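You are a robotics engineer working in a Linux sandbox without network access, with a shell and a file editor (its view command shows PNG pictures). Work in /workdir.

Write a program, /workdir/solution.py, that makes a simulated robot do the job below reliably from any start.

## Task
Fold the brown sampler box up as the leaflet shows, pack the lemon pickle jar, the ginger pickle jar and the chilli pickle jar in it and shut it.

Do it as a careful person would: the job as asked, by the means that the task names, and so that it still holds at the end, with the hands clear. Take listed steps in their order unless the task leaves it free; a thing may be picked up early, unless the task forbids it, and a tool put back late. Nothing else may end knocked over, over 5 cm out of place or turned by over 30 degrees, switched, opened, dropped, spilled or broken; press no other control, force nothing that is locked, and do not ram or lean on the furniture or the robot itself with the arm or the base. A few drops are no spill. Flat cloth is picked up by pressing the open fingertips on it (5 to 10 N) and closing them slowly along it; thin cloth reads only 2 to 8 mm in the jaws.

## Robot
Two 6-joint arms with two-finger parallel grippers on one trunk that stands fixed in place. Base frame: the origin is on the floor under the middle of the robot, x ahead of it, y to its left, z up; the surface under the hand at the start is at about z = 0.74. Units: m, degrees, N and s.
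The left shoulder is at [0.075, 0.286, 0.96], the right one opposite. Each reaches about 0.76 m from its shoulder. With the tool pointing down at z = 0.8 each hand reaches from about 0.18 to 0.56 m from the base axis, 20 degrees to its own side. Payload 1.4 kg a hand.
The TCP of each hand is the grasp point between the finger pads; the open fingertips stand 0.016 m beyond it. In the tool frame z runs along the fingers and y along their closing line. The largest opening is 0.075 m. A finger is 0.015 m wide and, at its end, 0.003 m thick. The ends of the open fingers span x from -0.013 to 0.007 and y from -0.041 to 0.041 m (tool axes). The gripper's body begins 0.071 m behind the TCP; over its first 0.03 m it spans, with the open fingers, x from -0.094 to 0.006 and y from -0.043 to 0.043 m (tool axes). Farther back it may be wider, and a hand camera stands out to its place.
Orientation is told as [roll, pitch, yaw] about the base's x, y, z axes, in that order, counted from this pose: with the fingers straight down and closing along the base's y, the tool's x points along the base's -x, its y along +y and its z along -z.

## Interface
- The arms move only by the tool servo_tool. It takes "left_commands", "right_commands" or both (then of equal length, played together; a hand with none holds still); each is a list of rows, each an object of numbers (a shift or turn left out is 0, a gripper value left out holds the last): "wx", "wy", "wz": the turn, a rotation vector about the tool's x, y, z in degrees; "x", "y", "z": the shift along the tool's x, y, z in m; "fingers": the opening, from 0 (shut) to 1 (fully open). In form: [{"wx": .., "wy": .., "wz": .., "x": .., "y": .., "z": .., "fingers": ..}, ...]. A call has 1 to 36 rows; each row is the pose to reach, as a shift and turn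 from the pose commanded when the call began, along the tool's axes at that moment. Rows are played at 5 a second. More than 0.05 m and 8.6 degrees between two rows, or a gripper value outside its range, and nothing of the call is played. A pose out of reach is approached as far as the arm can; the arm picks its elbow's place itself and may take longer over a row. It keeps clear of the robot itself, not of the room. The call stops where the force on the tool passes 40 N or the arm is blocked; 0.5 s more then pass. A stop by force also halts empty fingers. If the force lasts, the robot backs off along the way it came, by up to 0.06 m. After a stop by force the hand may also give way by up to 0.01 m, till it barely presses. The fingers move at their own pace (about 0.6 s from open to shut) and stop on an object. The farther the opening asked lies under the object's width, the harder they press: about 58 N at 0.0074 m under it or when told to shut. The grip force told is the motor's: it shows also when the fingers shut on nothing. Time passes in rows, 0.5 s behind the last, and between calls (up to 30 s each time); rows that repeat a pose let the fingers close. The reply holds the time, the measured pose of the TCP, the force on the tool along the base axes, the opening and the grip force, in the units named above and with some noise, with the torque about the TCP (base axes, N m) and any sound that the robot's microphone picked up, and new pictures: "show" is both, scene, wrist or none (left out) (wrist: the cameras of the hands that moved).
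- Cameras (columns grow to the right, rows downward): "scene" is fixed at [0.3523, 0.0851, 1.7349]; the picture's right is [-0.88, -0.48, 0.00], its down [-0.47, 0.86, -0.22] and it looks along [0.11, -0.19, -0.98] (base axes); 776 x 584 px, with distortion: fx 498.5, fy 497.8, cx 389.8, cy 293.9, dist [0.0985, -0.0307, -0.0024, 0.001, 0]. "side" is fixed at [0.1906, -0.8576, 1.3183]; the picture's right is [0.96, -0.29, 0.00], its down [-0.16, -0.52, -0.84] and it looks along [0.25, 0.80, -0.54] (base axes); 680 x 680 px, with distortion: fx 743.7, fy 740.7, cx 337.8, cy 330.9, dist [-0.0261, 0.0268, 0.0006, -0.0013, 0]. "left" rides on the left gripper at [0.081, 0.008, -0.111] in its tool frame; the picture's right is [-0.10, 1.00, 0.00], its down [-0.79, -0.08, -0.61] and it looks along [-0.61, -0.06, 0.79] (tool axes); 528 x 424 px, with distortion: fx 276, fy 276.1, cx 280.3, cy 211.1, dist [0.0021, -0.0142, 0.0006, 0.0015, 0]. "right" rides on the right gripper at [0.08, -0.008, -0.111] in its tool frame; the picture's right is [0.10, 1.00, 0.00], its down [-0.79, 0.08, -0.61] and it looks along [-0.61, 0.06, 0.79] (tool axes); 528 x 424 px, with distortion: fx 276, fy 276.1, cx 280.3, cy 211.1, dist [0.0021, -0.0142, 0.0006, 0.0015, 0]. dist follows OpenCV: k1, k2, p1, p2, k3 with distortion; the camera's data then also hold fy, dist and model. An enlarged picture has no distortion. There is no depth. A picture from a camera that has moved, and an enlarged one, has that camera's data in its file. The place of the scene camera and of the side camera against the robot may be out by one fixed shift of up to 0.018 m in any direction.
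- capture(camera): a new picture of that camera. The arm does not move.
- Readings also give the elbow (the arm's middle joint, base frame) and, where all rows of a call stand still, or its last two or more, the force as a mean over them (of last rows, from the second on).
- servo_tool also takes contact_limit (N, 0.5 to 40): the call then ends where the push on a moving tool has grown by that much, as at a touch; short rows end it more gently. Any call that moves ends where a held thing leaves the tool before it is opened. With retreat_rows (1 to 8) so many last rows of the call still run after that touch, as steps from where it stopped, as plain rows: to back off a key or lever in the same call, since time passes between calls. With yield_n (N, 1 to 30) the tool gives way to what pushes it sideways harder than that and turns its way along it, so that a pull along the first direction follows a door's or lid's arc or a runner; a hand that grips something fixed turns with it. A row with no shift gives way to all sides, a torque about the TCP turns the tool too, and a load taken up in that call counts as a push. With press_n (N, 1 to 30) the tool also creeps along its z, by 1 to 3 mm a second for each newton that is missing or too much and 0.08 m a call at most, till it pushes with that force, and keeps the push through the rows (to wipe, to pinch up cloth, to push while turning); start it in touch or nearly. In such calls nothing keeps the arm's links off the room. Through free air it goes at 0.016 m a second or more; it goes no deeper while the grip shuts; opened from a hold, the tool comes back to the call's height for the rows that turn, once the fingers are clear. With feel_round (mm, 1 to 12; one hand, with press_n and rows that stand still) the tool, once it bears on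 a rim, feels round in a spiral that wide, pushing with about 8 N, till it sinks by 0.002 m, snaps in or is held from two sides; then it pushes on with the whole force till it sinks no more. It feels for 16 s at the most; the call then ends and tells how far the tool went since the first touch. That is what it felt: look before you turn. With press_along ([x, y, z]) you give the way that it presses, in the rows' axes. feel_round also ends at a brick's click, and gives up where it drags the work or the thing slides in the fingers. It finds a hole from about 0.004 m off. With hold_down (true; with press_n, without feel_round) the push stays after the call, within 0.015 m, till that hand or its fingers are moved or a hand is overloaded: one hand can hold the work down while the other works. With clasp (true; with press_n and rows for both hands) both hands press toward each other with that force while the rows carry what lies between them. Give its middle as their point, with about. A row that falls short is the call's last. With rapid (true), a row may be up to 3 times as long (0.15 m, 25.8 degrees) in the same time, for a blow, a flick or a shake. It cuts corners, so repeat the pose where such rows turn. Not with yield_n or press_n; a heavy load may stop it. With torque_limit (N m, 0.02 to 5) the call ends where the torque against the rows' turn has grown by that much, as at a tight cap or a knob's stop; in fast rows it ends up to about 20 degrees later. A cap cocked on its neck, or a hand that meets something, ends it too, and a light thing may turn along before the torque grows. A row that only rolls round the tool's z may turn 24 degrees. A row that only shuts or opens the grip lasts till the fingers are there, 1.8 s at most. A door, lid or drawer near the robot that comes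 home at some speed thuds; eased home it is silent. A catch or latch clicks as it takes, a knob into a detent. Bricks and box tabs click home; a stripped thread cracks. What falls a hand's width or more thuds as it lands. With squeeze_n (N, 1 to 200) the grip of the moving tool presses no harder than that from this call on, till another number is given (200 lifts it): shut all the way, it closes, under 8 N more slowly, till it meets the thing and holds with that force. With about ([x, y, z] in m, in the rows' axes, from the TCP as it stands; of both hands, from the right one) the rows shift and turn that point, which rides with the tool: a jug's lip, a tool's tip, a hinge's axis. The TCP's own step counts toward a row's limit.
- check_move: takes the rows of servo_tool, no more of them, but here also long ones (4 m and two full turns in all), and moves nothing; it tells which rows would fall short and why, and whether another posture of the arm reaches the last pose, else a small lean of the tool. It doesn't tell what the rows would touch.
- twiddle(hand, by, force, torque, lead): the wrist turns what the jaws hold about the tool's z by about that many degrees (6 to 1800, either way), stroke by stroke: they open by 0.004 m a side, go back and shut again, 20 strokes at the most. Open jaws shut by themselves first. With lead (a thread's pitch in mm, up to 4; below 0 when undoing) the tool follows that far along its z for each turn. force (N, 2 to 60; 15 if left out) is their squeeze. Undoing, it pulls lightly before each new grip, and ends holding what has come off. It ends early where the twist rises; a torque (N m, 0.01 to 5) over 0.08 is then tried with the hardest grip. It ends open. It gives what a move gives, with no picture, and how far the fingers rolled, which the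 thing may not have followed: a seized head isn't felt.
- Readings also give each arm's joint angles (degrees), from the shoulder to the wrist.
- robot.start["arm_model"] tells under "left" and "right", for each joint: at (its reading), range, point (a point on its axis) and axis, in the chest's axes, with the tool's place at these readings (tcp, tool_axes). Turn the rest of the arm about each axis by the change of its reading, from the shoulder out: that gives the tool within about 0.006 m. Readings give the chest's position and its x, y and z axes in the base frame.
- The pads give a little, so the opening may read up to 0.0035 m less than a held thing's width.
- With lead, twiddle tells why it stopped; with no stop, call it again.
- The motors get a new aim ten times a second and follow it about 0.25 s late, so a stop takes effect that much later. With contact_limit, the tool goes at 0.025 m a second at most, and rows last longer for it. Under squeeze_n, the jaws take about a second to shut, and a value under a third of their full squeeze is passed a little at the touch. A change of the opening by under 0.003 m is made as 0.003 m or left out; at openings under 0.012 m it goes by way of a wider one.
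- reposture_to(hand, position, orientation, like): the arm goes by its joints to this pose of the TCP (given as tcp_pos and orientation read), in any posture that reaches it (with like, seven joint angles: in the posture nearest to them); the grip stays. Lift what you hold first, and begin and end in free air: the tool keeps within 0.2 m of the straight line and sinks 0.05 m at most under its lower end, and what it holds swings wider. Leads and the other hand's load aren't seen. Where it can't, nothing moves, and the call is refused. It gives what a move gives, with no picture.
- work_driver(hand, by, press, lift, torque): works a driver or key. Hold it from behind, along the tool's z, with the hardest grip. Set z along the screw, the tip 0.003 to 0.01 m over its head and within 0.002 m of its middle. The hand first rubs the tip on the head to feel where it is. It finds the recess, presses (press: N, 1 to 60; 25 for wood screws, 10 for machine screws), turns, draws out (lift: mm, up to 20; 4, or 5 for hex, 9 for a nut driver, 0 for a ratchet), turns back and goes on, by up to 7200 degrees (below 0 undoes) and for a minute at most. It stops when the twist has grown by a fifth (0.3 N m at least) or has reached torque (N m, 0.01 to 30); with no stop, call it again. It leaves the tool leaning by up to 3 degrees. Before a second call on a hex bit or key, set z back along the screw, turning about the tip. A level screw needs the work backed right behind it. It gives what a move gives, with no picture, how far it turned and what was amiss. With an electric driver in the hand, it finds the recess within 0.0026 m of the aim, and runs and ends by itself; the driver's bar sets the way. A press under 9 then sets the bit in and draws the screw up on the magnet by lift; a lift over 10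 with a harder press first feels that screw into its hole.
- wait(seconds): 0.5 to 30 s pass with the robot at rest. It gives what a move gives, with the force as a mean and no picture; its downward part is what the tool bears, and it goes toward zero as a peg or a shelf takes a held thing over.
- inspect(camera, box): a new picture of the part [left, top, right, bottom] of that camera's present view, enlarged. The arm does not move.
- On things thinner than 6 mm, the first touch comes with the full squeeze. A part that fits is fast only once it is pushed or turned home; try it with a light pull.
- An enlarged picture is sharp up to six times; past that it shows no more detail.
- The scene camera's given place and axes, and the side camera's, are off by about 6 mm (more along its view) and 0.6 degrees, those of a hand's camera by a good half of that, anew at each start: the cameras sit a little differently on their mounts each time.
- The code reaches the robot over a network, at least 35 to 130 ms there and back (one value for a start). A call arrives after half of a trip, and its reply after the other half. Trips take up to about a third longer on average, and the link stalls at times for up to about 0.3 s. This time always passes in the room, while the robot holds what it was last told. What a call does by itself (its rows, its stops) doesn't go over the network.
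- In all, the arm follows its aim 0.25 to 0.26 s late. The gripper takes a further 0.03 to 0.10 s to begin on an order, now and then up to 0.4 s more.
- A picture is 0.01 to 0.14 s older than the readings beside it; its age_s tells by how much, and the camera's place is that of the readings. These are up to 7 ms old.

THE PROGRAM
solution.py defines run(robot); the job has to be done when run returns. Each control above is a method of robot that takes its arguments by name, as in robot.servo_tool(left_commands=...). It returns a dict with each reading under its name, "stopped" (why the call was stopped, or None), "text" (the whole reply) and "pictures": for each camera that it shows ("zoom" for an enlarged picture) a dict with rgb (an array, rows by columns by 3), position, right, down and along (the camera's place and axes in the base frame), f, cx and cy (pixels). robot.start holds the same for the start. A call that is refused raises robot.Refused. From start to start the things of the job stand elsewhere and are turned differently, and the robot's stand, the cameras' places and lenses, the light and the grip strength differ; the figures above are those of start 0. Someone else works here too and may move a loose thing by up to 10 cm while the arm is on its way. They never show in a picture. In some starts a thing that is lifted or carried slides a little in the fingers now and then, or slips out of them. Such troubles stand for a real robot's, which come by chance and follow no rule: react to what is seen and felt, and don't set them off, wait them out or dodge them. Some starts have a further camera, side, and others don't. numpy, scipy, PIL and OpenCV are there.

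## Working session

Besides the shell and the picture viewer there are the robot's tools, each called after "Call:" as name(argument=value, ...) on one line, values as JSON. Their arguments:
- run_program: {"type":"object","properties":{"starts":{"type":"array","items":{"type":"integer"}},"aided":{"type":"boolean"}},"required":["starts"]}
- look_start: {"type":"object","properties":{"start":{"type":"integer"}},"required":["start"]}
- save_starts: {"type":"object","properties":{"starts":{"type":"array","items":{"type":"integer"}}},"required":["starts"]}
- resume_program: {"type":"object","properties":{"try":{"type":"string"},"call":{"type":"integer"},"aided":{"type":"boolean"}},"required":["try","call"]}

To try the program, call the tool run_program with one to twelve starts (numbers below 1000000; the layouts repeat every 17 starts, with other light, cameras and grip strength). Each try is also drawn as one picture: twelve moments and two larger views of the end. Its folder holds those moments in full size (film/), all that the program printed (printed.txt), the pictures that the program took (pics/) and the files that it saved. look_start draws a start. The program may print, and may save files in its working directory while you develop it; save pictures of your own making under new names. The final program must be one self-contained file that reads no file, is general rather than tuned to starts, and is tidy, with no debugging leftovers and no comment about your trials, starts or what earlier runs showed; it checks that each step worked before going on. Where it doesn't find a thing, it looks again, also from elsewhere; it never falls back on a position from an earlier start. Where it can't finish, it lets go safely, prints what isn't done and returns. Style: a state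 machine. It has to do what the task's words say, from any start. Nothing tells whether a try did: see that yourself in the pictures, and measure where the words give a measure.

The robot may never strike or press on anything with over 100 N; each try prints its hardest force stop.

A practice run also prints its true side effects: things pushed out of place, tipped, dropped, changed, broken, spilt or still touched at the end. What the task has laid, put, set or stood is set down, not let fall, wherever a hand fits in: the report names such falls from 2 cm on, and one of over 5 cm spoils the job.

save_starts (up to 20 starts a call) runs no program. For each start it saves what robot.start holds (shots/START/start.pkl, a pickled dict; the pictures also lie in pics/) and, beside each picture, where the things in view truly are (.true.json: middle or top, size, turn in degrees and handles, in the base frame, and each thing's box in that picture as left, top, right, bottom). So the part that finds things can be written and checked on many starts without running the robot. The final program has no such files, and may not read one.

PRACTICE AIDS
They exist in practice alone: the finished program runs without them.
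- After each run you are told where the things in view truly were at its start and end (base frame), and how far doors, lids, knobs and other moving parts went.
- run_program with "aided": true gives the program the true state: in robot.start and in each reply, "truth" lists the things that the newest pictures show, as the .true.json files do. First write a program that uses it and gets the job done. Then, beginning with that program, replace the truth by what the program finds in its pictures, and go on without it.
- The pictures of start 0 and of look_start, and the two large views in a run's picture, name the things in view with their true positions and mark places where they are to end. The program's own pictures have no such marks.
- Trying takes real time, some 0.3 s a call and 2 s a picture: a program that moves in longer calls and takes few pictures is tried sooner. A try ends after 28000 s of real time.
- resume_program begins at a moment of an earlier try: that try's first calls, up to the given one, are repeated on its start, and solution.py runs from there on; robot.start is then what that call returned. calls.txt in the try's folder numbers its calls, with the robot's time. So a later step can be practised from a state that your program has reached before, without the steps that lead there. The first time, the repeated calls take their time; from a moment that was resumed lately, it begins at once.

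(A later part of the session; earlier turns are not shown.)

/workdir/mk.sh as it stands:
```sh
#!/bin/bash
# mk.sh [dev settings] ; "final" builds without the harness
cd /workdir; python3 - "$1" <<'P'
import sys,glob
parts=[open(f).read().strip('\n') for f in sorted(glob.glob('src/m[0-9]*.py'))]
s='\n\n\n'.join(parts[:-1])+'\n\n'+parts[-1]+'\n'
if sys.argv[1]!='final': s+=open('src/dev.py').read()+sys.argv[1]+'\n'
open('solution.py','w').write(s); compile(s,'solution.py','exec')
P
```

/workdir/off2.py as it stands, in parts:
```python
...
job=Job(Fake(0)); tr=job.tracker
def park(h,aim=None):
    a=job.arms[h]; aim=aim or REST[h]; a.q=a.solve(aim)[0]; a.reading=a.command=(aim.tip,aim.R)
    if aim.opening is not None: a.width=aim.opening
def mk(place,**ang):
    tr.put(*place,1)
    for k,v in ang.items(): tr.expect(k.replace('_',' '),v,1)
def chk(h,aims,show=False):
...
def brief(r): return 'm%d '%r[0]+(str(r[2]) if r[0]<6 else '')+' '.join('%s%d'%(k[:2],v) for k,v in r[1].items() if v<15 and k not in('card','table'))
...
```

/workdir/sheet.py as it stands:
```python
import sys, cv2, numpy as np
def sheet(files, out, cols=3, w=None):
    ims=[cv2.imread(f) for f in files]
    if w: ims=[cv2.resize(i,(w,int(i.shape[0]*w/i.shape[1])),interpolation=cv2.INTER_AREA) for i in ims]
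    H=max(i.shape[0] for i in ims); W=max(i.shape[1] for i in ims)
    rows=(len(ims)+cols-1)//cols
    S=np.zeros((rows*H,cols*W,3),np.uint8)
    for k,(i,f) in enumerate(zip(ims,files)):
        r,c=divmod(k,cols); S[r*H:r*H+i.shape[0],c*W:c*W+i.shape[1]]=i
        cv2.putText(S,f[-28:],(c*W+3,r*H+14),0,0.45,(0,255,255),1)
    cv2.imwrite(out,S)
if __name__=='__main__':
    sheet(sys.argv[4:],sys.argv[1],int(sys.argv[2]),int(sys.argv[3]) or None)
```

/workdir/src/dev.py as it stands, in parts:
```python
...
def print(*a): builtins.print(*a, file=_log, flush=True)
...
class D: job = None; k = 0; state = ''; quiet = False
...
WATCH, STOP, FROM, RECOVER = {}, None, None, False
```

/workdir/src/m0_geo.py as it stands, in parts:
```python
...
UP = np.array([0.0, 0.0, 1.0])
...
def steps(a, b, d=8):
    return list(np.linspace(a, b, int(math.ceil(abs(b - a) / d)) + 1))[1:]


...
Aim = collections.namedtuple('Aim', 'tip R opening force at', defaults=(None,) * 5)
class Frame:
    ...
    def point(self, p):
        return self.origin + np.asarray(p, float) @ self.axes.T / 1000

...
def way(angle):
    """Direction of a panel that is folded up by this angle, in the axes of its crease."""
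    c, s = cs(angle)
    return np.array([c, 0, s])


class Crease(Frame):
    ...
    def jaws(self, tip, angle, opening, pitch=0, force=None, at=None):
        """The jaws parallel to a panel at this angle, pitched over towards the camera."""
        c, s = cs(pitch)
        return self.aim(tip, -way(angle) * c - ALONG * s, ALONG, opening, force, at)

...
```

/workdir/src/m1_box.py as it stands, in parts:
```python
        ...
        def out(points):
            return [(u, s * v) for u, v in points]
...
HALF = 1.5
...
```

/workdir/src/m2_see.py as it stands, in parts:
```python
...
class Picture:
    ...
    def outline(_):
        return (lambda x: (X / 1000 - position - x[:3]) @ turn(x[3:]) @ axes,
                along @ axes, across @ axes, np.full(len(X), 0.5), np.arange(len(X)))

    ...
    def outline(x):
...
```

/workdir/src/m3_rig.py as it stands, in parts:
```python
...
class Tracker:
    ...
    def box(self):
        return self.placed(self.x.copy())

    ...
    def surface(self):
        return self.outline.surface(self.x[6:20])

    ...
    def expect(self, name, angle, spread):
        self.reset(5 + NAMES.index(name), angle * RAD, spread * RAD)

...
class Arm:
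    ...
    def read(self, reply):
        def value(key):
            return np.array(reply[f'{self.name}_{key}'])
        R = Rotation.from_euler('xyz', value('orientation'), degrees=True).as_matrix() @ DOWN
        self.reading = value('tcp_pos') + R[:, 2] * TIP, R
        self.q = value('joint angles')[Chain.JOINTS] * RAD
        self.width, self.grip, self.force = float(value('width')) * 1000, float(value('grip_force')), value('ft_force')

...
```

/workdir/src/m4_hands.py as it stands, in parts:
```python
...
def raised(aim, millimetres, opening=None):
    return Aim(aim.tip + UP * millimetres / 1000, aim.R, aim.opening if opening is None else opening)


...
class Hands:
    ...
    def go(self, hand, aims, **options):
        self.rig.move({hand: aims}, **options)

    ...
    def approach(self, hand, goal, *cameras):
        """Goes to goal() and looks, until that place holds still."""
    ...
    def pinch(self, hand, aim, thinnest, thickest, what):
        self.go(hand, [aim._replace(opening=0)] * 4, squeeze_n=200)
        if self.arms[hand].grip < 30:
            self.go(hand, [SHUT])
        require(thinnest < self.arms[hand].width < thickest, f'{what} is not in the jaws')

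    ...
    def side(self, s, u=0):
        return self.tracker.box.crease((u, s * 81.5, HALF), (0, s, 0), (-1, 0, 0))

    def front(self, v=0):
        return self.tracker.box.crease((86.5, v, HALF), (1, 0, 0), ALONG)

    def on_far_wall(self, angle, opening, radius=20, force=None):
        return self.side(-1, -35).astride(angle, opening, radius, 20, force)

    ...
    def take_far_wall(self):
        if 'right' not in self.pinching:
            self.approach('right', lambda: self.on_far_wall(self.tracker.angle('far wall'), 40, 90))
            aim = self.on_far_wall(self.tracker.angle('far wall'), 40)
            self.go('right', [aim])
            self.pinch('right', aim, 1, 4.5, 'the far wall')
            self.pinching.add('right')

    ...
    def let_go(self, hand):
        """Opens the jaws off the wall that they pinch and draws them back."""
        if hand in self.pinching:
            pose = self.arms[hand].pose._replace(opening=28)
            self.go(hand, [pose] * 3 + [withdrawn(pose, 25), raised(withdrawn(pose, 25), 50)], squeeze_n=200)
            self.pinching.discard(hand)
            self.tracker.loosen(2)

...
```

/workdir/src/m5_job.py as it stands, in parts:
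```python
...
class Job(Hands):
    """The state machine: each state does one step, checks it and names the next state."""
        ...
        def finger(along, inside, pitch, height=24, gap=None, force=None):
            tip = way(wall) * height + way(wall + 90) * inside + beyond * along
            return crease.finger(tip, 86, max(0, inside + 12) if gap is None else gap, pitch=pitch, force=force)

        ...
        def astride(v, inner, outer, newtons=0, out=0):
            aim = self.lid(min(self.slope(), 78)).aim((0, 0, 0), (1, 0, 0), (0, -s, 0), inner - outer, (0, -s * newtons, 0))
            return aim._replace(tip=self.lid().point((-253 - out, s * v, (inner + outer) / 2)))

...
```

```bash
cd /workdir; cat src/m2_see.py; cat off2.py x1.py ed.py; cat runs/079_start13/log.txt; cat e12.py
```

```text
# ---------------------------------------------------------------- seeing

LIDS = {'lemon': (0.22, 1.3, 0.75), 'ginger': (0.59, 0.82, 0.38), 'chilli': (1.05, 0.18, 0.05)}
LID_HEIGHT = TABLE + 0.0365


class Picture:
    """An undistorted picture with its camera data and the colour features that tell card from the rest."""

    def __init__(self, data):
        rgb = data['rgb']
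        self.f, self.centre = data['f'], np.array([data['cx'], data['cy']])
        if 'dist' in data:
            K = np.array([[self.f, 0, data['cx']], [0, data.get('fy', self.f), data['cy']], [0, 0, 1]])
            plain = K.copy()
            plain[1, 1] = self.f
            rgb = cv2.undistort(np.maximum(rgb, 1), K, np.array(data['dist'], float), None, plain)
        self.rgb = rgb
        self.position = np.array(data['position'], float)
        u, _, v = np.linalg.svd(np.stack([data['right'], data['down'], data['along']], 1))
        self.axes = u @ v
        r, g, b = np.log(cv2.GaussianBlur(rgb.astype(np.float32), (0, 0), 0.7) + 6).transpose(2, 0, 1)
        self.warmth, self.redness, self.light = g - b + 0.3 * (r - g), r - g, (r + g) / 2
        self.hidden = cv2.dilate((rgb.max(2) == 0).astype(np.float32), np.ones((5, 5)))

    def pixels(self, X):
        return X[..., :2] / np.maximum(X[..., 2:], 1e-3) * self.f + self.centre

    def hide(self, corners, margin):
        """Leaves out the part of the picture that a convex body covers; its corners are in the camera's axes."""
        a, b = corners[corners[:, 2] > 0.02][:, None], corners[corners[:, 2] <= 0.02][None]
        if len(a):
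            cut = a + (b - a) * (a[..., 2:] - 0.02) / (a[..., 2:] - b[..., 2:])
            uv = self.pixels(np.vstack([a[:, 0], cut.reshape(-1, 3)]))
            hull = cv2.convexHull(np.round(np.clip(uv, -9000, 9000)).astype(np.int32))
            cv2.fillConvexPoly(self.hidden, hull, 1)
            cv2.polylines(self.hidden, [hull], True, 1, 2 * margin + 1)

    def hide_balls(self, centres, radii):
        for X, r in zip(centres, radii):
            if X[2] > r:
                size = r * self.f * np.linalg.norm(X) / X[2] ** 2
                cv2.circle(self.hidden, tuple(np.round(self.pixels(X)).astype(int).tolist()), int(size) + 1, 1, -1)

    def lid_colour(self, jar):
        """How like the colour of this jar's lid each pixel is. Gloss pales a lid, but leaves its hue."""
        redness, yellowness, true_hue = LIDS[jar]
        r, g, b = cv2.GaussianBlur(self.rgb.astype(np.float32), (0, 0), 0.7).transpose(2, 0, 1)
        hue = (g - b) / np.maximum(r - b, 1)
        away = np.hypot(self.redness - redness, self.warmth - 0.3 * self.redness - yellowness)
        like = ramp(away, 0.55, 0.35) * ramp(r - b, 45, 60) * ramp(np.abs(hue - true_hue), 0.19, 0.14)
        like *= ramp(self.light - cv2.dilate(self.light * (like > 0.5), np.ones((31, 31))), -0.65, -0.45)
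        share = cv2.blur(like, (51, 51)) + 1e-4
        lid_hue, lid_chroma, lid_light = (cv2.blur(layer * like, (51, 51)) / share for layer in (hue, r - b, self.light))
        gloss = ramp(np.abs(hue - lid_hue), 0.14, 0.09) * ramp((r - b) / (lid_chroma + 1), 0.35, 0.5) * ramp(self.light - lid_light, 0, 0.1)
        return np.maximum(like, gloss * ramp(share, 0.01, 0.03))

    def sample(self, layer, uv, outside=0):
        uv = uv.astype(np.float32)
        return cv2.remap(layer, uv[..., 0], uv[..., 1], cv2.INTER_LINEAR, None, cv2.BORDER_CONSTANT, outside)

    def cuts(self, uv, normal, reach):
        """Warmth, light and cover along the normals through these points."""
        grid = uv[:, None] + np.arange(-reach - 4, reach + 5)[None, :, None] * normal[:, None]
        along = (normal[:, ::-1] * [1, -1])[:, None]
        warmth, light = (np.mean([self.sample(layer, grid + k * along) for k in (-3, -1.5, 0, 1.5, 3)], 0)
                         for layer in (self.warmth, self.light))
        return warmth, light, np.maximum(self.sample(self.hidden, grid + 2 * along, 1), self.sample(self.hidden, grid - 2 * along, 1))


def at(cut, k):
    return cut[:, 4 + k:cut.shape[1] - 4 + k]


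def drop(cut):
    return (at(cut, -1) + at(cut, -2) - at(cut, 1) - at(cut, 2)) / 2


def ramp(x, low, high):
    return np.clip((x - low) / (high - low), 0, 1)


def thinned(strength):
    peak = cv2.dilate(strength.astype(np.float32), np.ones((1, 5)))
    return strength ** 4 / np.maximum(peak, 1e-3) ** 3 / np.maximum(peak, 1) / 2


def card_edges(picture, uv, normal, tags, reach):
    """How much each offset along the normals looks like an edge of card, and which points are in sight."""
    warmth, light, hidden = picture.cuts(uv, normal, reach)
    inside = warmth[:, :reach + 2][hidden[:, :reach + 2] < 0.1]
    warmth = warmth - (np.percentile(inside, 65) if len(inside) else 0)
    card = ramp(np.abs(at(warmth, -3) + at(warmth, -4)) / 2, 0.2, 0.11)
    rim = np.maximum(drop(warmth) - 0.03, 0) / 0.1 + ramp(drop(light), 0.15, 0.6) * 0.6
    rim *= 0.3 + 0.7 * np.maximum(ramp(np.minimum(at(warmth, 3), at(warmth, 4)), -0.06, -0.14), ramp(at(light, -3) - at(light, 3), 0.5, 0.8))
    shade = np.abs(drop(light) - (at(light, -4) - at(light, -2) + at(light, 2) - at(light, 4)) * 0.4)
    seen = np.maximum(at(hidden, -3), at(hidden, 3)) < 0.1
    return thinned(np.where(tags[:, 1:], np.maximum(shade - 0.03, 0) / 0.15, rim) * card * seen), seen[:, reach]


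def align(edges, A, start, scatter, weight):
    """The whitened state z that best lays the points on their edges, when they move by A @ z pixels."""
    reach = edges.shape[1] // 2
    t, rows = np.arange(-reach, reach + 1), np.arange(len(A))
    Z = np.vstack([start, start + np.random.default_rng(0).normal(size=(1500, len(start))) * scatter])

    def blurred(table, sigma):
        return table @ np.exp(-0.5 * ((t[:, None] - t[None]) / sigma) ** 2)

    def look_up(table, Z):
        k = np.clip((Z - start) @ A.T + reach, 0, 2 * reach - 1e-3)
        i = k.astype(int)
        return table[rows, i] * (1 - k + i) + table[rows, i + 1] * (k - i)

    def cost(mass, Z):
        return 0.5 * (Z ** 2).sum(1) - 2 * np.log(1 + np.minimum(look_up(mass, Z), 1.5) / 0.25) @ weight

    sigmas = [s for s in (7, 5, 3.5, 2.5) if s < reach / 3] + [1.8, 1.3, 1.3]
    for keep, sigma in zip([40, 40, 20, 20, 10, 10, 10], sigmas):
        mass, moment = blurred(edges, sigma), blurred(edges * t, sigma)
        Z = Z[np.argsort(cost(mass, Z))[:keep if scatter else 1]]
        for _ in range(3):
            m = look_up(mass, Z)
            w = 4 * weight * m / (m + 0.25) / sigma ** 2
            target = look_up(moment, Z) / (m + 1e-6) + A @ start
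            H = (A.T * w[:, None]) @ A + np.eye(len(start))
            Z = np.linalg.solve(H, ((w * target) @ A)[..., None])[..., 0]
    best = np.argmin(cost(mass, Z))
    return Z[best], H[best], np.minimum(look_up(mass, Z)[best] * 1.5, 1)


def fit_outline(picture, x0, P, outline, score, guess=None):
    """Updates the state (x0, P) so that a model's outline lies on the picture's edges.

    outline(x) gives a function from the state to points in the camera's axes, the ways along and
    across the edge at each point, their weights and their tags; score rates offsets across the edges."""
    values, vectors = np.linalg.eigh(P)
    L = vectors[:, values > 1e-13] * np.sqrt(values[values > 1e-13])
    z = np.zeros(L.shape[1]) if guess is None else np.linalg.lstsq(L, guess - x0, rcond=None)[0]
    for limit, scatter in ((48, 1.0), (20, 0.3), (7, 0.0)):
        x = x0 + L @ z
        points, along, across, weight, tags = outline(x)
        X = points(x)
        uv = picture.pixels(X)
        keep = (X[:, 2] > 0.03) & (uv > 0).all(1) & (uv < picture.rgb.shape[1::-1]).all(1)
        if keep.sum() < 12:
            return None
        uv, tags = uv[keep], tags[keep]
        along, across = (picture.pixels(X + d / 1000)[keep] - uv for d in (along, across))
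        normal = unit(along)[:, ::-1] * [1, -1]
        normal *= np.sign((normal * across).sum(1) + 1e-9)[:, None]
        moved = np.array([picture.pixels(points(x + d)[keep]) - uv for d in np.eye(len(x)) * 1e-5])
        A = (moved * normal).sum(2).T / 1e-5 @ L
        reach = int(np.clip(3 * np.percentile(np.linalg.norm(A, axis=1), 95) + 4, 7, limit))
        edges, seen = score(picture, uv, normal, tags, reach)
        weight = weight[keep] * np.minimum(1, np.linalg.norm(along, axis=1) * 0.8)
        z, H, support = align(edges, A, z, scatter, weight)
    return dict(x=x0 + L @ z, P=L @ np.linalg.inv(H) @ L.T, surprise=z @ z,
                tags=tags[seen], support=support[seen], weight=weight[seen], uv=uv[seen])


def hand_pieces(opening):
    """Corners of the two fingers and the body, in the tool's axes, from the point between the fingertips."""
    finger = np.array([(7, 0, 1), (-14, 0, 1), (7, 4, 1), (7, 25, -58), (7, 27, -78), (7, 0, -88), (-84, 0, -78), (-84, 14, -88)])
    finger = finger + [0, opening / 2, 0]
    body = np.array(list(itertools.product((-94, 14), (-60, 60), (-80, -200))))
    return finger / 1000, finger * [1, -1, 1] / 1000, body / 1000


def finger_outline():
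    """Points on the outline of the open fingers as their own camera sees it, with the ways along and across."""
    corners = np.array([(5, 58, -51), (5, 51.6, -36), (5, 45.8, -21), (7, 40.5, 0),
                        (7, 39.2, 0), (-14.4, 39.2, -3), (-24.3, 39.2, -16), (-38.1, 39.2, -38)])
    ways = [(0, 1, 0)] * 3 + [(0, 0, 1)] + [(0, -1, 0)] * 3
    rows = np.array([(a + (b - a) * (k + 0.5) / n, unit(b - a), way)
                     for a, b, n, way in zip(corners, corners[1:], (5, 5, 7, 1, 0, 6, 6), ways) for k in range(n)])
    return np.vstack([rows, rows * [1, -1, 1]]).transpose(1, 0, 2)


def finger_edges(picture, uv, normal, tags, reach):
    light = picture.cuts(uv, normal, reach)[1]
    return thinned(np.maximum(-drop(light) - 0.05, 0) / 0.25 * ramp(at(light, -3), 4.5, 4.1)), np.ones(len(uv), bool)


def fit_mount(picture, position, axes):
    """The camera's true place and axes on its hand, from where its picture shows the open fingers."""
    X, along, across = finger_outline()

    def outline(_):
        return (lambda x: (X / 1000 - position - x[:3]) @ turn(x[3:]) @ axes,
                along @ axes, across @ axes, np.full(len(X), 0.5), np.arange(len(X)))

    fit = fit_outline(picture, np.zeros(6), np.diag([0.003] * 3 + [0.3 * RAD] * 3) ** 2, outline, finger_edges)
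    return position + fit['x'][:3], turn(fit['x'][3:]) @ axes, fit['support'].mean()


def box_outline(edges, place):
    """The outline function of the box, where place(x) gives its crease angles and its pose in the camera."""
    def outline(x):
        angles, R, t = place(x)
        panel, flat, along, across, backed = edges.visible(angles, -R.T @ t * 1000)

        def points(x):
            angles, R, t = place(x)
            Rs, ts = unfold(angles)
            return (np.einsum('nij,nj->ni', Rs[panel], flat) + ts[panel]) @ R.T / 1000 + t

        return points, along @ R.T, across @ R.T, np.where(backed, 0.08, 0.2), np.stack([panel, backed], 1)
    return outline


def spot_lid(picture, eye, jar):
    """The middle of a jar's lid and how well its patch of colour fits, or None. eye is the camera's frame."""
    mask = cv2.morphologyEx((picture.lid_colour(jar) > 0.5).astype(np.uint8), cv2.MORPH_CLOSE, np.ones((3, 3)))
    rim = np.array([(22 * cs(a)[0], 22 * cs(a)[1], z) for a in range(0, 360, 15) for z in (-3.5, 3.5)]) / 1000
    best = None
    for contour in cv2.findContours(mask, cv2.RETR_EXTERNAL, cv2.CHAIN_APPROX_NONE)[0]:
        hull = cv2.convexHull(contour).astype(np.float32)
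        m = cv2.moments(hull)
        if m['m00'] < 40:
            continue
        ray = eye.axes @ np.r_[(np.array([m['m10'], m['m01']]) / m['m00'] - picture.centre) / picture.f, 1]
        place = eye.origin + ray * (LID_HEIGHT - eye.origin[2]) / min(ray[2], -0.05)
        if place[0] - place[1] < 0.15 or np.linalg.norm(place[:2] - (0.5, 0)) > 0.45:
            continue
        model = cv2.convexHull(picture.pixels(eye.local(place + rim) / 1000).astype(np.float32))
        common = cv2.intersectConvexConvex(hull, model)[0]
        fit = common / (m['m00'] + cv2.contourArea(model) - common) * (cv2.contourArea(contour) / m['m00']) ** 0.5
        if fit > (best[1] if best else 0.5):
            best = place, fit
    return best


def spot_box(picture, eye, surface, centre, headings):
    """The likeliest places and headings of a box with these surface points, by its brown shape in a picture."""
    cell = 0.005
    ticks = np.arange(-120, 121) * cell
    grid = np.stack(np.meshgrid(centre[0] + ticks, centre[1] + ticks, TABLE), -1)[:, :, 0]
    uv = picture.pixels(eye.local(grid) / 1000)
    seen = 1 - picture.sample(picture.hidden, uv, 1)
    warmth, redness, light = (picture.sample(layer, uv) for layer in (picture.warmth, picture.redness, picture.light))
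    near = (seen > 0.5) & (np.linalg.norm(grid[..., :2] - centre[:2], axis=2) < 0.3)
    table, bright = np.percentile(warmth[near], 15), np.percentile(light[near], 60)
    card = ramp(warmth - table, 0.17, 0.27) * ramp(redness, 0.5, 0.4) * ramp(light - bright, -1.0, -0.7)
    found = []
    for heading in headings:
        X = lying(*centre[:2], heading).point(surface)
        X = eye.origin + (X - eye.origin) * (TABLE - eye.origin[2]) / (X[:, 2:] - eye.origin[2])
        ij = np.clip(np.round((X[:, :2] - centre[:2]) / cell).astype(int) + 80, 0, 160)
        shape = np.zeros((161, 161), np.uint8)
        shape[ij[:, 1], ij[:, 0]] = 1
        shape = cv2.morphologyEx(shape, cv2.MORPH_CLOSE, np.ones((3, 3)))
        template = 2.0 * shape - cv2.dilate(shape, np.ones((11, 11)))
        score = cv2.filter2D((2 * card - 1) * seen, -1, template, borderType=cv2.BORDER_CONSTANT) * (near | (seen <= 0.5))
        best = np.unravel_index(np.argmax(score), score.shape)
        found.append((score[best], *grid[best][:2], heading))
    return [place[1:] for place in sorted(found, reverse=True)[:4]]
import pickle,sys,glob,json
exec(''.join(open('/workdir/src/'+f).read()+'\n\n' for f in ('m0_geo.py','m1_box.py','m2_see.py','m3_rig.py','m4_hands.py','m5_job.py')))
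np.set_printoptions(precision=0,suppress=True,linewidth=200)
class Fake:
    def __init__(s,i): s.start=pickle.load(open(f'/workdir/shots/{i}/start.pkl','rb'))
job=Job(Fake(0)); tr=job.tracker
def park(h,aim=None):
    a=job.arms[h]; aim=aim or REST[h]; a.q=a.solve(aim)[0]; a.reading=a.command=(aim.tip,aim.R)
    if aim.opening is not None: a.width=aim.opening
def mk(place,**ang):
    tr.put(*place,1)
    for k,v in ang.items(): tr.expect(k.replace('_',' '),v,1)
def chk(h,aims,show=False):
    a=job.arms[h]; q=None; Q=[]; M=[]; W=[]; w=0
    for aim in aims:
        if aim.tip is None: continue
        q,m,(t,R)=a.solve(aim,q); w=w if aim.opening is None else aim.opening
        q,m=a.chain.inverse(t,R,q); Q.append(q); M.append(min(m,q[2]/RAD-8)); W.append(w)
    P=job.planner(h,max(W)); G={k:round(g.min()*1000) for k,g in P.gaps(np.array(Q)).items()}
    if show:
        for q,m,w in zip(Q,M,W): print('  ',np.degrees(q),round(m),{k:round(g[0]*1000) for k,g in job.planner(h,w).gaps(q[None]).items() if g[0]<.025})
    k=int(np.argmin(M))
    return round(M[k]),G,np.degrees(Q[k])
def brief(r): return 'm%d '%r[0]+(str(r[2]) if r[0]<6 else '')+' '.join('%s%d'%(k[:2],v) for k,v in r[1].items() if v<15 and k not in('card','table'))
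for h in HANDS: park(h)
def load(f):
    n,state,last,blob=pickle.load(open(f,'rb')); blob=pickle.loads(blob)
    job.__dict__.update(blob['job']); tr.__dict__.update(blob['tracker'])
    for h,d in blob['arms'].items():
        a=job.arms[h]; c=a.chain; a.__dict__.update(d); a.chain=c; c.__dict__.update(d['chain'])
def exp(self):
    arm=self.arms['right']; D.state='x'; lean=86.5
    def show(t): print('   ',t,'tip',np.round(crease.local(arm.pose.tip),1).tolist(),'F',arm.force@crease.axes,'w%.1f g%.0f'%(arm.width,arm.grip),'lean%.1f'%(math.degrees(math.atan2(*(-arm.pose.R[:,2]@crease.axes)[[2,0]]))))
    for s,u,low,P,S in ((-1,0,27,27,24),(-1,-25,12,24,20),(1,-25,12,24,20),(-1,25,12,27,24),(1,25,12,27,24),(1,0,27,27,24)):
        self.approach('right', lambda: self.side(s, u).finger(np.array([-14, 0, 60]), 86.5, 73.5))
        crease=self.side(s,u); print(s,u,low,P,S)
        def stand(tip, lean, gap, newtons=0, opening=None): return crease.finger(np.asarray(tip, float), lean, gap, opening, force=-UP * newtons)
        def on_both(*args): return stand(*args)._replace(at=None)
        def inner_tip(): return crease.local(arm.pose.tip) - way(lean - 90) * arm.width / 2
        try:
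            self.go('right', [stand((-14, 0, z), lean, 73.5) for z in (25, 12, 6, 3)] + [on_both((-14, 0, 2), lean, 73.5, n) for n in (5, 10, 10)]); show('land')
            level = inner_tip()[2]
            if low>20: self.go('right', [on_both((-14, 0, level), lean, 73.5, 20), on_both((-12, 0, level), lean, 61.5, 22), on_both((-5, 0, level), lean, 53.5, P)]); show('close')
            else:
                self.go('right', [on_both((-10, 0, level), lean, 61.5, low)]+[on_both((-3, 0, level), lean, 49.5, low)]*2); show('close')
                self.go('right', [on_both((-3, 0, level), lean, 49.5, P)]*2); show('press')
            for k in range(3): self.go('right',[SHUT],squeeze_n=S); show('sq')
        except Trouble as t: show('STOP')
        self.go('right',[arm.pose._replace(opening=64)]*2+[raised(arm.pose,60,64)],squeeze_n=200)
Job.exp=exp; FROM='exp'
def sub(f,a,b):
    f='/workdir/src/'+f; s=open(f).read(); assert s.count(a)==1,(f,a,s.count(a)); open(f,'w').write(s.replace(a,b))
def between(f,a,b,new):
    f='/workdir/src/'+f; s=open(f).read(); assert s.count(a)==1,(f,a,s.count(a)); i=s.index(a); j=len(s) if b is None else s.index(b,i+1); open(f,'w').write(s[:i]+new+s[j:])
resumed 0.0006 /workdir/runs/078_start13/snap159.pkl
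== roll_front call 159 t258 cpu1
  a0 R approach<take_far_wall:1077 s0.76 z6 Fwa=56-3 FFea=83+4 FBea=90-4 Nwa=56-2 NFea=86-2 NBea=90-4 box(331 -129 52 t0) err(2 6 0.1)
    take_far_wall<roll_front:1442 r tip[-34. -93.  19.] F[-0.  0.  2.] w39.3 g0 a1
    pinch<take_far_wall:1080 r tip[-34. -93.  19.] F[ 1. -1.  3.] w2.1 g55 a2 Fwa=52+1
  a3 L approach<roll_front:1444 s0.82 z7 FFea=83+1
    roll_front:1445 l tip[ 45. 115.  65.] F[ 1.  1. -3.] w0.0 g40 a4 Nwa=69-15
  a5 L approach<roll_front:1447 s0.68 z4 Nwa=69+0
    roll_front:1449 r tip[-33. -95.  46.] F[-2.  4.  0.] w2.1 g55 a6 Fwa=46+6 box(333 -130 52 t6) err(-0 7 0.1)
    roll_front:1450 l tip[181.  25.   4.] F[1. 6. 2.] w0.0 g40 a7 box(330 -135 53 t6) err(3 12 -0.9)
    roll_front:1451 r tip[-39. -83.  21.] F[-1. -2. 16.] w2.1 g55 a8 fro=5-5 top=2-2 Fwa=88-36 box(329 -135 53 t0)
    roll_front:1452 l tip[79. 24. 86.] F[ 2. -3. -0.] w0.0 g40 a9 fro=87-87 top=6-7 inn=5-5 FFea=89-4 NFea=88-4
    roll_front:1453 l tip[71. 24. 49.] F[1. 0. 6.] w63.8 g1 a10 fro=91-91 top=60-60 inn=13-13 FFea=94-9 Nwa=74-5 NFea=118-33
    roll_front:1454 l tip[60. 25. 46.] F[ 3.  5. 27.] w37.6 g4 a11 top=82-82 FFea=99-14 Nwa=92-23 NFea=135-50
   ! roll_front:1455 stopped in row 8 (left hand): the force on the tool passed its limit at 41 N
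    roll_front:1455 l tip[60. 25. 49.] F[ 3.  4. 15.] w34.6 g7 a12
TROUBLE stopped in row 8 (left hand): the force on the tool passed its limit at 41 N (the readings are from after the stop); the commanded pose is now the measured one [('roll_front', 1455), ('go', 982)]
  a13 
  a14 
  a15 
END call 188 t303 cpu6
def main(robot):
    g=Rig(robot,0); B=g.B
    off(g,'left',B.P(200,0,100),yawR(-20,0))
    off(g,'right')
    h='right'; S=Hinge(B.P(-30,-81.5,1.5),B.D(0,-1),UP,B.D(-1,0)); pit=20; e=75
    g.go(h,[S.arc(e,40,r=90,pitch=pit),S.arc(e,40,r=20,pitch=pit),S.arc(e,0,r=20,pitch=pit),S.arc(e,0,r=20,pitch=pit)],say='pinch')
    p,R=g.cmd[h]; g.go(h,[W(p+UP*.028)],step=.01,say='lifted')
    H=Hinge(B.P(86.5,0,1.5),B.D(1,0),UP,B.D(0,1))
    g.go('left',[H.inner(B.P(230,0,50),45,0),H.inner(B.P(215,0,9),45,0),H.inner(B.P(175,0,7),45,0)],say='under'); g.look('left')
    g.go(h,[W(p+UP*.014),W(p,R),S.arc(88,0,r=20,pitch=pit),S.arc(88,0,r=20,pitch=pit,F=-UP*15)],step=.01,say='down'); g.look('left')
    def at(a,psi,e,w=0,r=33,f=None): return H.inner(chain(H,a,psi,r,3),e,w,f)
    g.go('left',[at(a,a*.25,45+a*.15) for a in steps(5,45)],say='45'); g.look('left')
    g.go('left',[at(a,a*.25,45+a*.15) for a in steps(45,90)],say='90'); g.look('left')
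    g.go('left',[at(90,s,60,min(65,(s-22)*1.2)) for s in steps(22,90)],say='psi90'); g.look('left'); g.look('side',(60,0,20))
    g.go('left',[at(90,90+45*k,60+25*k,65-28*k) for k in np.linspace(0,1,8)],say='psi135'); g.look('left'); g.tell('right')
    g.go('left',[at(90,135+40*k,85+5*k,37-24*k) for k in np.linspace(0,1,8)],say='psi175'); g.look('left')
    g.go('left',[W(f=0)]*3,say='shut'); g.look('left')
```

```bash
cd /workdir; ls runs/079_start13; python3 sheet.py v/a.png 3 1500 runs/079_start13/a00{4,8,9}.png runs/079_start13/a01{0,1,2}.png; ls runs/031_start0 runs/031_start0/pics | head -50
```

```text
a000.png
a001.png
a002.png
a003.png
a004.png
a005.png
a006.png
a007.png
a008.png
a009.png
a010.png
a011.png
a012.png
a013.png
a014.png
a015.png
calls.txt
film
film.png
log.txt
pics
printed.txt
snap159.pkl
solution.py
runs/031_start0:
a00.png
a01.png
a02.png
a03.png
a04.png
a05.png
a06.png
a07.png
a08.png
calls.txt
film
film.png
log.txt
pics
printed.txt
rec.pkl
solution.py

runs/031_start0/pics:
195_scene.json
195_scene.png
201_zoom.json
201_zoom.png
203_zoom.json
203_zoom.png
205_zoom.json
205_zoom.png
208_zoom.json
208_zoom.png
210_zoom.json
210_zoom.png
211_zoom.json
211_zoom.png
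213_zoom.json
213_zoom.png
215_zoom.json
215_zoom.png
217_zoom.json
217_zoom.png
```

View /workdir/v/a.png

```text
read_image /workdir/v/a.png failed: ret.returncode=1, ret.stderr=b'convert: the picture is 4500x2408 pixels; each side may be at most 4096\n'
```

```bash
cd /workdir; python3 sheet.py v/a.png 3 528 runs/079_start13/a00{4,8,9}.png runs/079_start13/a01{0,1,2}.png
```

```text
(no output)
```

View /workdir/v/a.png

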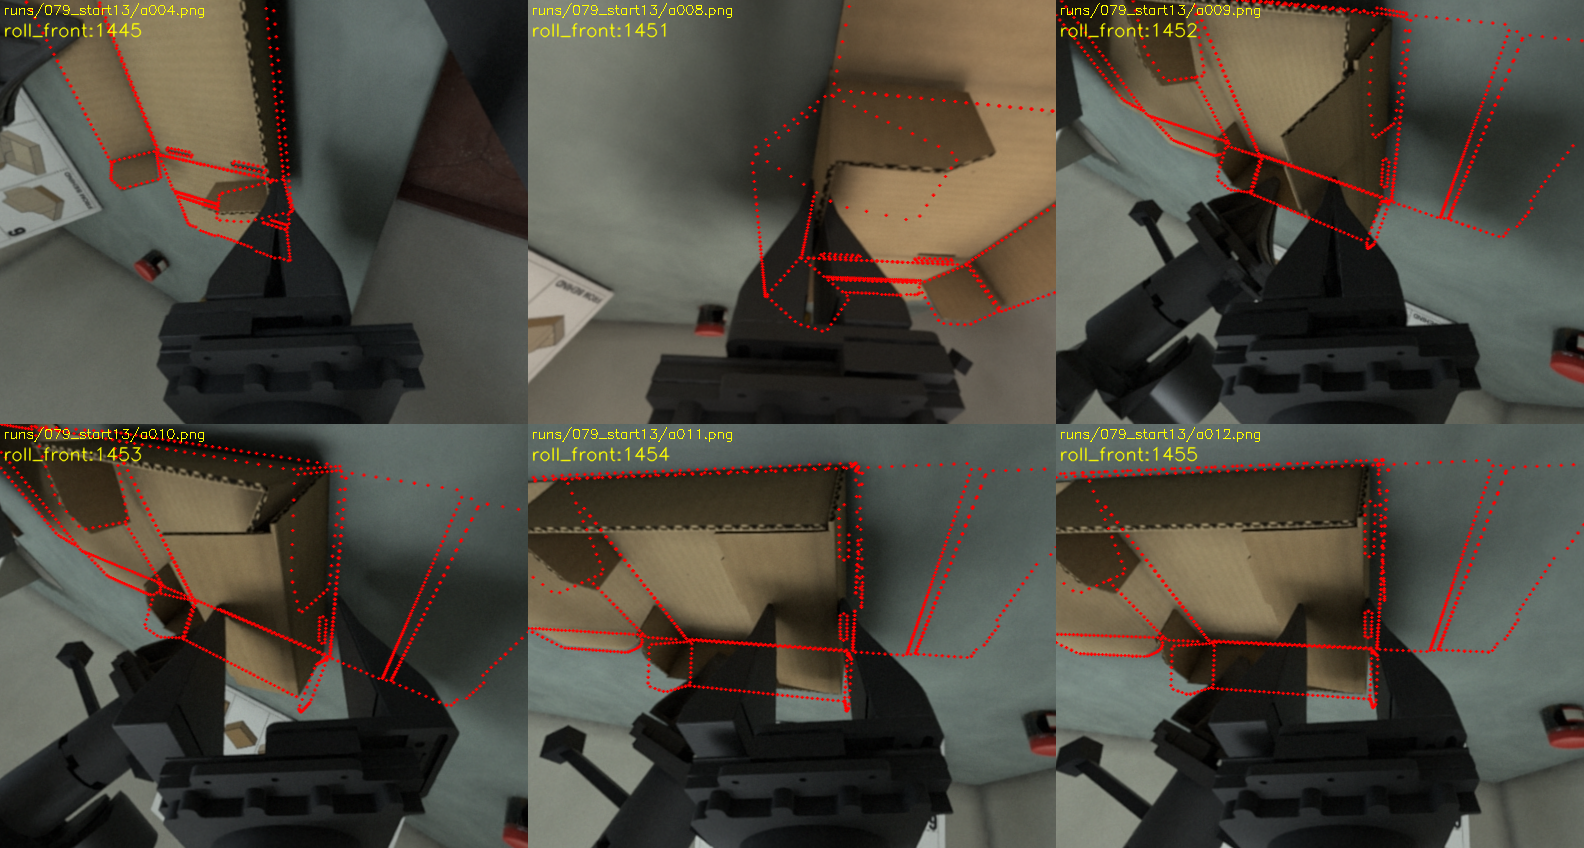

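```bash
cd /workdir
cat > t20.py <<'E'
exec(open('off2.py').read())
for place in ((0.335,-0.125,53),(0.35,-0.115,53),(0.36,-0.10,55)):
  mk(place,near_wall=70,far_wall=88,near_front_ear=90,far_front_ear=90,near_back_ear=90,far_back_ear=90,front=90,top=70,inner=12)
  for v,pit in ((25,16),(0,16),(0,5),(-20,16)):
    def behind(front, roll, lean, gap=0):
        tip = way(front) * 49.1 + way(front + roll / 2) * 6.9 + way(front + roll) * 33 + way(front + roll - 90) * 3
        return job.front(v).finger(tip, lean, gap, pitch=pit)
    park('right')
    L=[behind(a, a / 4, 47 + a * 0.13) for a in steps(5, 90, 7)]+[behind(90,82,60,65),behind(90,135,85,37),behind(90,175,90,13)]
    print(place,v,pit,'left',brief(chk('left',L)))
    for pose in (L[-3],L[-1]):
      park('left',pose); out=[]
      for u,p in ((-35,20),(-55,20),(-55,30)):
        A=[job.side(1,u).astride(a,w,r,p) for a,w,r in ((72,40,80),(72,40,25),(90,0,25))]
        r=chk('right',A[1:] if pose is L[-1] else A); out.append('u%d p%d m%d arm%d ch%d'%(u,p,r[0],r[1]['arm'],r[1]['chest']))
      r=chk('right',[job.on_far_wall(88,0)]); print('     ',' | '.join(out),'| far arm%d'%r[1]['arm'])
E
python3 t20.py
```

```text
(0.335, -0.125, 53) 25 16 left m45 
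      u-35 p20 m30 arm27 ch-20 | u-55 p20 m26 arm46 ch-20 | u-55 p30 m15 arm64 ch-26 | far arm54
      u-35 p20 m30 arm2 ch-20 | u-55 p20 m26 arm21 ch-20 | u-55 p30 m15 arm38 ch-26 | far arm21
(0.335, -0.125, 53) 0 16 left m45 
      u-35 p20 m30 arm38 ch-20 | u-55 p20 m26 arm55 ch-20 | u-55 p30 m15 arm71 ch-26 | far arm43
      u-35 p20 m30 arm9 ch-20 | u-55 p20 m26 arm27 ch-20 | u-55 p30 m15 arm46 ch-26 | far arm8
(0.335, -0.125, 53) 0 5 left m17 
      u-35 p20 m30 arm45 ch-20 | u-55 p20 m26 arm60 ch-20 | u-55 p30 m15 arm76 ch-26 | far arm37
      u-35 p20 m30 arm20 ch-20 | u-55 p20 m26 arm36 ch-20 | u-55 p30 m15 arm57 ch-26 | far arm6
(0.335, -0.125, 53) -20 16 left m42 
      u-35 p20 m30 arm50 ch-20 | u-55 p20 m26 arm66 ch-20 | u-55 p30 m15 arm80 ch-26 | far arm39
      u-35 p20 m30 arm16 ch-20 | u-55 p20 m26 arm33 ch-20 | u-55 p30 m15 arm53 ch-26 | far arm4
(0.35, -0.115, 53) 25 16 left m44 
      u-35 p20 m34 arm27 ch-16 | u-55 p20 m29 arm46 ch-20 | u-55 p30 m18 arm64 ch-25 | far arm54
      u-35 p20 m34 arm2 ch-16 | u-55 p20 m29 arm21 ch-20 | u-55 p30 m18 arm38 ch-25 | far arm21
(0.35, -0.115, 53) 0 16 left m42 
      u-35 p20 m34 arm38 ch-16 | u-55 p20 m29 arm55 ch-20 | u-55 p30 m18 arm71 ch-25 | far arm43
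      u-35 p20 m34 arm9 ch-16 | u-55 p20 m29 arm27 ch-20 | u-55 p30 m18 arm46 ch-25 | far arm8
(0.35, -0.115, 53) 0 5 left m-99 [ 24.  92.   1.  94.  51. -13.]
      u-35 p20 m34 arm45 ch-16 | u-55 p20 m29 arm60 ch-20 | u-55 p30 m18 arm76 ch-25 | far arm37
      u-35 p20 m34 arm19 ch-16 | u-55 p20 m29 arm36 ch-20 | u-55 p30 m18 arm57 ch-25 | far arm6
(0.35, -0.115, 53) -20 16 left m38 
      u-35 p20 m34 arm50 ch-16 | u-55 p20 m29 arm66 ch-20 | u-55 p30 m18 arm80 ch-25 | far arm39
      u-35 p20 m34 arm15 ch-16 | u-55 p20 m29 arm33 ch-20 | u-55 p30 m18 arm53 ch-25 | far arm4
(0.36, -0.1, 55) 25 16 left m44 wa10
      u-35 p20 m37 arm27 ch-4 | u-55 p20 m32 arm46 ch-15 | u-55 p30 m21 arm64 ch-20 | far arm54
      u-35 p20 m37 arm2 ch-4 | u-55 p20 m32 arm21 ch-15 | u-55 p30 m21 arm38 ch-19 | far arm21
(0.36, -0.1, 55) 0 16 left m43 wa6
      u-35 p20 m37 arm38 ch-4 | u-55 p20 m32 arm55 ch-15 | u-55 p30 m21 arm71 ch-20 | far arm43
      u-35 p20 m37 arm9 ch-4 | u-55 p20 m32 arm27 ch-15 | u-55 p30 m21 arm46 ch-19 | far arm8
(0.36, -0.1, 55) 0 5 left m11 wa2
      u-35 p20 m37 arm45 ch-4 | u-55 p20 m32 arm60 ch-15 | u-55 p30 m21 arm76 ch-20 | far arm37
      u-35 p20 m37 arm19 ch-4 | u-55 p20 m32 arm36 ch-15 | u-55 p30 m21 arm57 ch-19 | far arm6
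(0.36, -0.1, 55) -20 16 left m39 wa3
      u-35 p20 m37 arm50 ch-4 | u-55 p20 m32 arm66 ch-15 | u-55 p30 m21 arm80 ch-20 | far arm39
      u-35 p20 m37 arm15 ch-4 | u-55 p20 m32 arm32 ch-15 | u-55 p30 m21 arm53 ch-19 | far arm4
```

```bash
cd /workdir; cat > t20.py <<'E'
exec(open('off2.py').read())
for place in ((0.335,-0.125,53),(0.35,-0.115,53),(0.36,-0.11,55),(0.37,-0.115,60),(0.37,-0.11,50)):
  mk(place,near_wall=70,far_wall=88,near_front_ear=90,far_front_ear=90,near_back_ear=90,far_back_ear=90,front=90,top=70,inner=12)
  S=tr.box.point(job.tracker.outline.surface(np.zeros(14))); print(place,'leaflet',round((S[:,0]-S[:,1]).max(),3))
  for v,pit in ((0,16),):
    def behind(front, roll, lean, gap=0):
        tip = way(front) * 49.1 + way(front + roll / 2) * 6.9 + way(front + roll) * 33 + way(front + roll - 90) * 3
        return job.front(v).finger(tip, lean, gap, pitch=pit)
    def low(u, z): return job.front(25).jaws((u - 86.5, 0, z - HALF), 47, 0, 18)
    park('right')
    L=[low(205,70),low(212,10)]+[behind(a, a / 4, 47 + a * 0.13) for a in steps(5, 90, 7)]+[behind(90,82,60,65),behind(90,135,85,37),behind(90,175,90,13)]
    print(place,v,pit,'left',brief(chk('left',L)))
    for pose in (L[-3],L[-2],L[-1]):
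      park('left',pose); out=[]
      for u,p in ((-35,0),(-55,0),(-55,8),(-65,8),(-45,14)):
        A=[job.side(1,u).astride(a,w,r,p) for a,w,r in ((75,40,80),(75,40,32),(90,0,32))]
        r=chk('right',A[2:] if pose is not L[-3] else A); out.append('u%d p%d m%d arm%d ch%d'%(u,p,r[0],r[1]['arm'],r[1]['chest']))
      print('     ',' | '.join(out))
E
python3 t20.py
```

```text
(0.335, -0.125, 53) leaflet 0.678
(0.335, -0.125, 53) 0 16 left m42 wa2
      u-35 p0 m44 arm10 ch-2 | u-55 p0 m45 arm24 ch-4 | u-55 p8 m39 arm37 ch-18 | u-65 p8 m37 arm45 ch-18 | u-45 p14 m35 arm38 ch-20
      u-35 p0 m53 arm-50 ch30 | u-55 p0 m48 arm-33 ch19 | u-55 p8 m39 arm-7 ch3 | u-65 p8 m37 arm2 ch-3 | u-45 p14 m35 arm3 ch0
      u-35 p0 m53 arm-50 ch30 | u-55 p0 m48 arm-36 ch19 | u-55 p8 m39 arm-10 ch3 | u-65 p8 m37 arm-1 ch-3 | u-45 p14 m35 arm1 ch0
(0.35, -0.115, 53) leaflet 0.683
(0.35, -0.115, 53) 0 16 left m37 wa-17
      u-35 p0 m43 arm10 ch9 | u-55 p0 m44 arm24 ch0 | u-55 p8 m43 arm37 ch-15 | u-65 p8 m40 arm45 ch-18 | u-45 p14 m39 arm38 ch-15
      u-35 p0 m52 arm-50 ch43 | u-55 p0 m53 arm-34 ch32 | u-55 p8 m44 arm-8 ch17 | u-65 p8 m41 arm2 ch12 | u-45 p14 m39 arm3 ch15
      u-35 p0 m52 arm-50 ch43 | u-55 p0 m53 arm-36 ch32 | u-55 p8 m44 arm-10 ch17 | u-65 p8 m41 arm-1 ch12 | u-45 p14 m39 arm1 ch15
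(0.36, -0.11, 55) leaflet 0.7
(0.36, -0.11, 55) 0 16 left m39 wa-25
      u-35 p0 m43 arm10 ch19 | u-55 p0 m45 arm24 ch9 | u-55 p8 m44 arm37 ch-3 | u-65 p8 m41 arm45 ch-9 | u-45 p14 m39 arm38 ch-2
      u-35 p0 m52 arm-51 ch55 | u-55 p0 m54 arm-34 ch44 | u-55 p8 m46 arm-8 ch30 | u-65 p8 m43 arm1 ch24 | u-45 p14 m41 arm3 ch28
      u-35 p0 m52 arm-51 ch55 | u-55 p0 m54 arm-36 ch44 | u-55 p8 m46 arm-10 ch30 | u-65 p8 m43 arm-2 ch24 | u-45 p14 m41 arm1 ch28
(0.37, -0.115, 60) leaflet 0.745
(0.37, -0.115, 60) 0 16 left m43 wa-19
      u-35 p0 m46 arm10 ch31 | u-55 p0 m48 arm24 ch22 | u-55 p8 m41 arm37 ch13 | u-65 p8 m38 arm45 ch8 | u-45 p14 m36 arm38 ch14
      u-35 p0 m52 arm-52 ch70 | u-55 p0 m54 arm-35 ch60 | u-55 p8 m45 arm-8 ch48 | u-65 p8 m43 arm1 ch43 | u-45 p14 m41 arm3 ch47
      u-35 p0 m52 arm-52 ch70 | u-55 p0 m54 arm-37 ch60 | u-55 p8 m45 arm-11 ch48 | u-65 p8 m43 arm-2 ch43 | u-45 p14 m41 arm0 ch47
(0.37, -0.11, 50) leaflet 0.679
(0.37, -0.11, 50) 0 16 left m22 wa-39
      u-35 p0 m40 arm10 ch26 | u-55 p0 m42 arm24 ch14 | u-55 p8 m49 arm36 ch2 | u-65 p8 m46 arm45 ch-5 | u-45 p14 m44 arm38 ch2
      u-35 p0 m50 arm-50 ch60 | u-55 p0 m52 arm-33 ch48 | u-55 p8 m49 arm-7 ch33 | u-65 p8 m47 arm2 ch27 | u-45 p14 m45 arm4 ch31
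      u-35 p0 m50 arm-50 ch60 | u-55 p0 m52 arm-36 ch48 | u-55 p8 m49 arm-10 ch33 | u-65 p8 m47 arm-1 ch27 | u-45 p14 m45 arm1 ch31
```

```bash
cd /workdir; cat > x2.py <<'E'
def exp(self):
    D.state='y'
    def behind(front, roll, lean, gap=0):
        tip = way(front) * 49.1 + way(front + roll / 2) * 6.9 + way(front + roll) * 33 + way(front + roll - 90) * 3
        return self.front(25).finger(tip, lean, gap, pitch=16)
    def beside(angle, up=0):
        return self.side(1, 45).jaws(way(angle) * 38 + way(angle - 90) * 5 + UP * up, min(angle, 86) / 2 + 40, 0)
    def low(u, z):
        return self.front(25).jaws((u - 86.5, 0, z - HALF), 47, 0, 18)
    self.take_far_wall()
    self.approach('left', lambda: beside(40, 45))
    self.go('left', [beside(40)] + [beside(angle) for angle in steps(40, 96) + [96] * 3 + steps(96, 55, 3)] + [beside(40), beside(40, 45)])
    self.tracker.expect('near wall', 70, 4)
    self.approach('left', lambda: low(205, 70))
    grip = self.arms['right'].pose
    self.go('right', [raised(grip, 28)], pace=0.25)
    self.go('left', [low(212, 40), low(210, 10), low(175, 8)])
    self.go('right', [raised(grip, 14), grip, self.on_far_wall(88, 0), self.on_far_wall(88, 0, force=-UP * 15)], pace=0.3)
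    self.go('left', [behind(a, a / 4, 47 + a * 0.13) for a in steps(5, 90, 7)])
    D.state='x'
    self.go('left', [behind(90, roll, 60, min(60, (roll - 22) * 1.2)) for roll in steps(22, 90)])
    for k in range(6):
        self.go('left', [behind(90, roll, 60, 60) for roll in (100,110,110)])
        self.go('left', [behind(90, roll, 60, 60) for roll in (100,90,82,82)])
    self.go('left', [behind(90, 90 + 45 * k, 60 + 25 * k, 60 - 23 * k) for k in np.linspace(0, 1, 8)])
    self.go('left', [behind(90, 135 + 40 * k, 85 + 5 * k, 37 - 24 * k) for k in np.linspace(0, 1, 8)])
    self.pinch('left', Aim(), 7.5, 12, 'the rolled front wall')
    self.pinching.add('left')
    for name, angle in (('front', 90), ('top', 72), ('inner', 108), ('near wall', 89), ('far wall', 89), ('near front ear', 90), ('far front ear', 90)):
        self.tracker.expect(name, angle, 2)
    self.go('right', [self.on_far_wall(88, 0)])
    self.let_go('right')
    return self.lock_front
Job.exp=exp; FROM='exp'; WATCH={'x':'hand','lock_front':'hand'}; STOP='back_wall'
E
./mk.sh "$(cat x2.py)"
```

```text
(no output)
```

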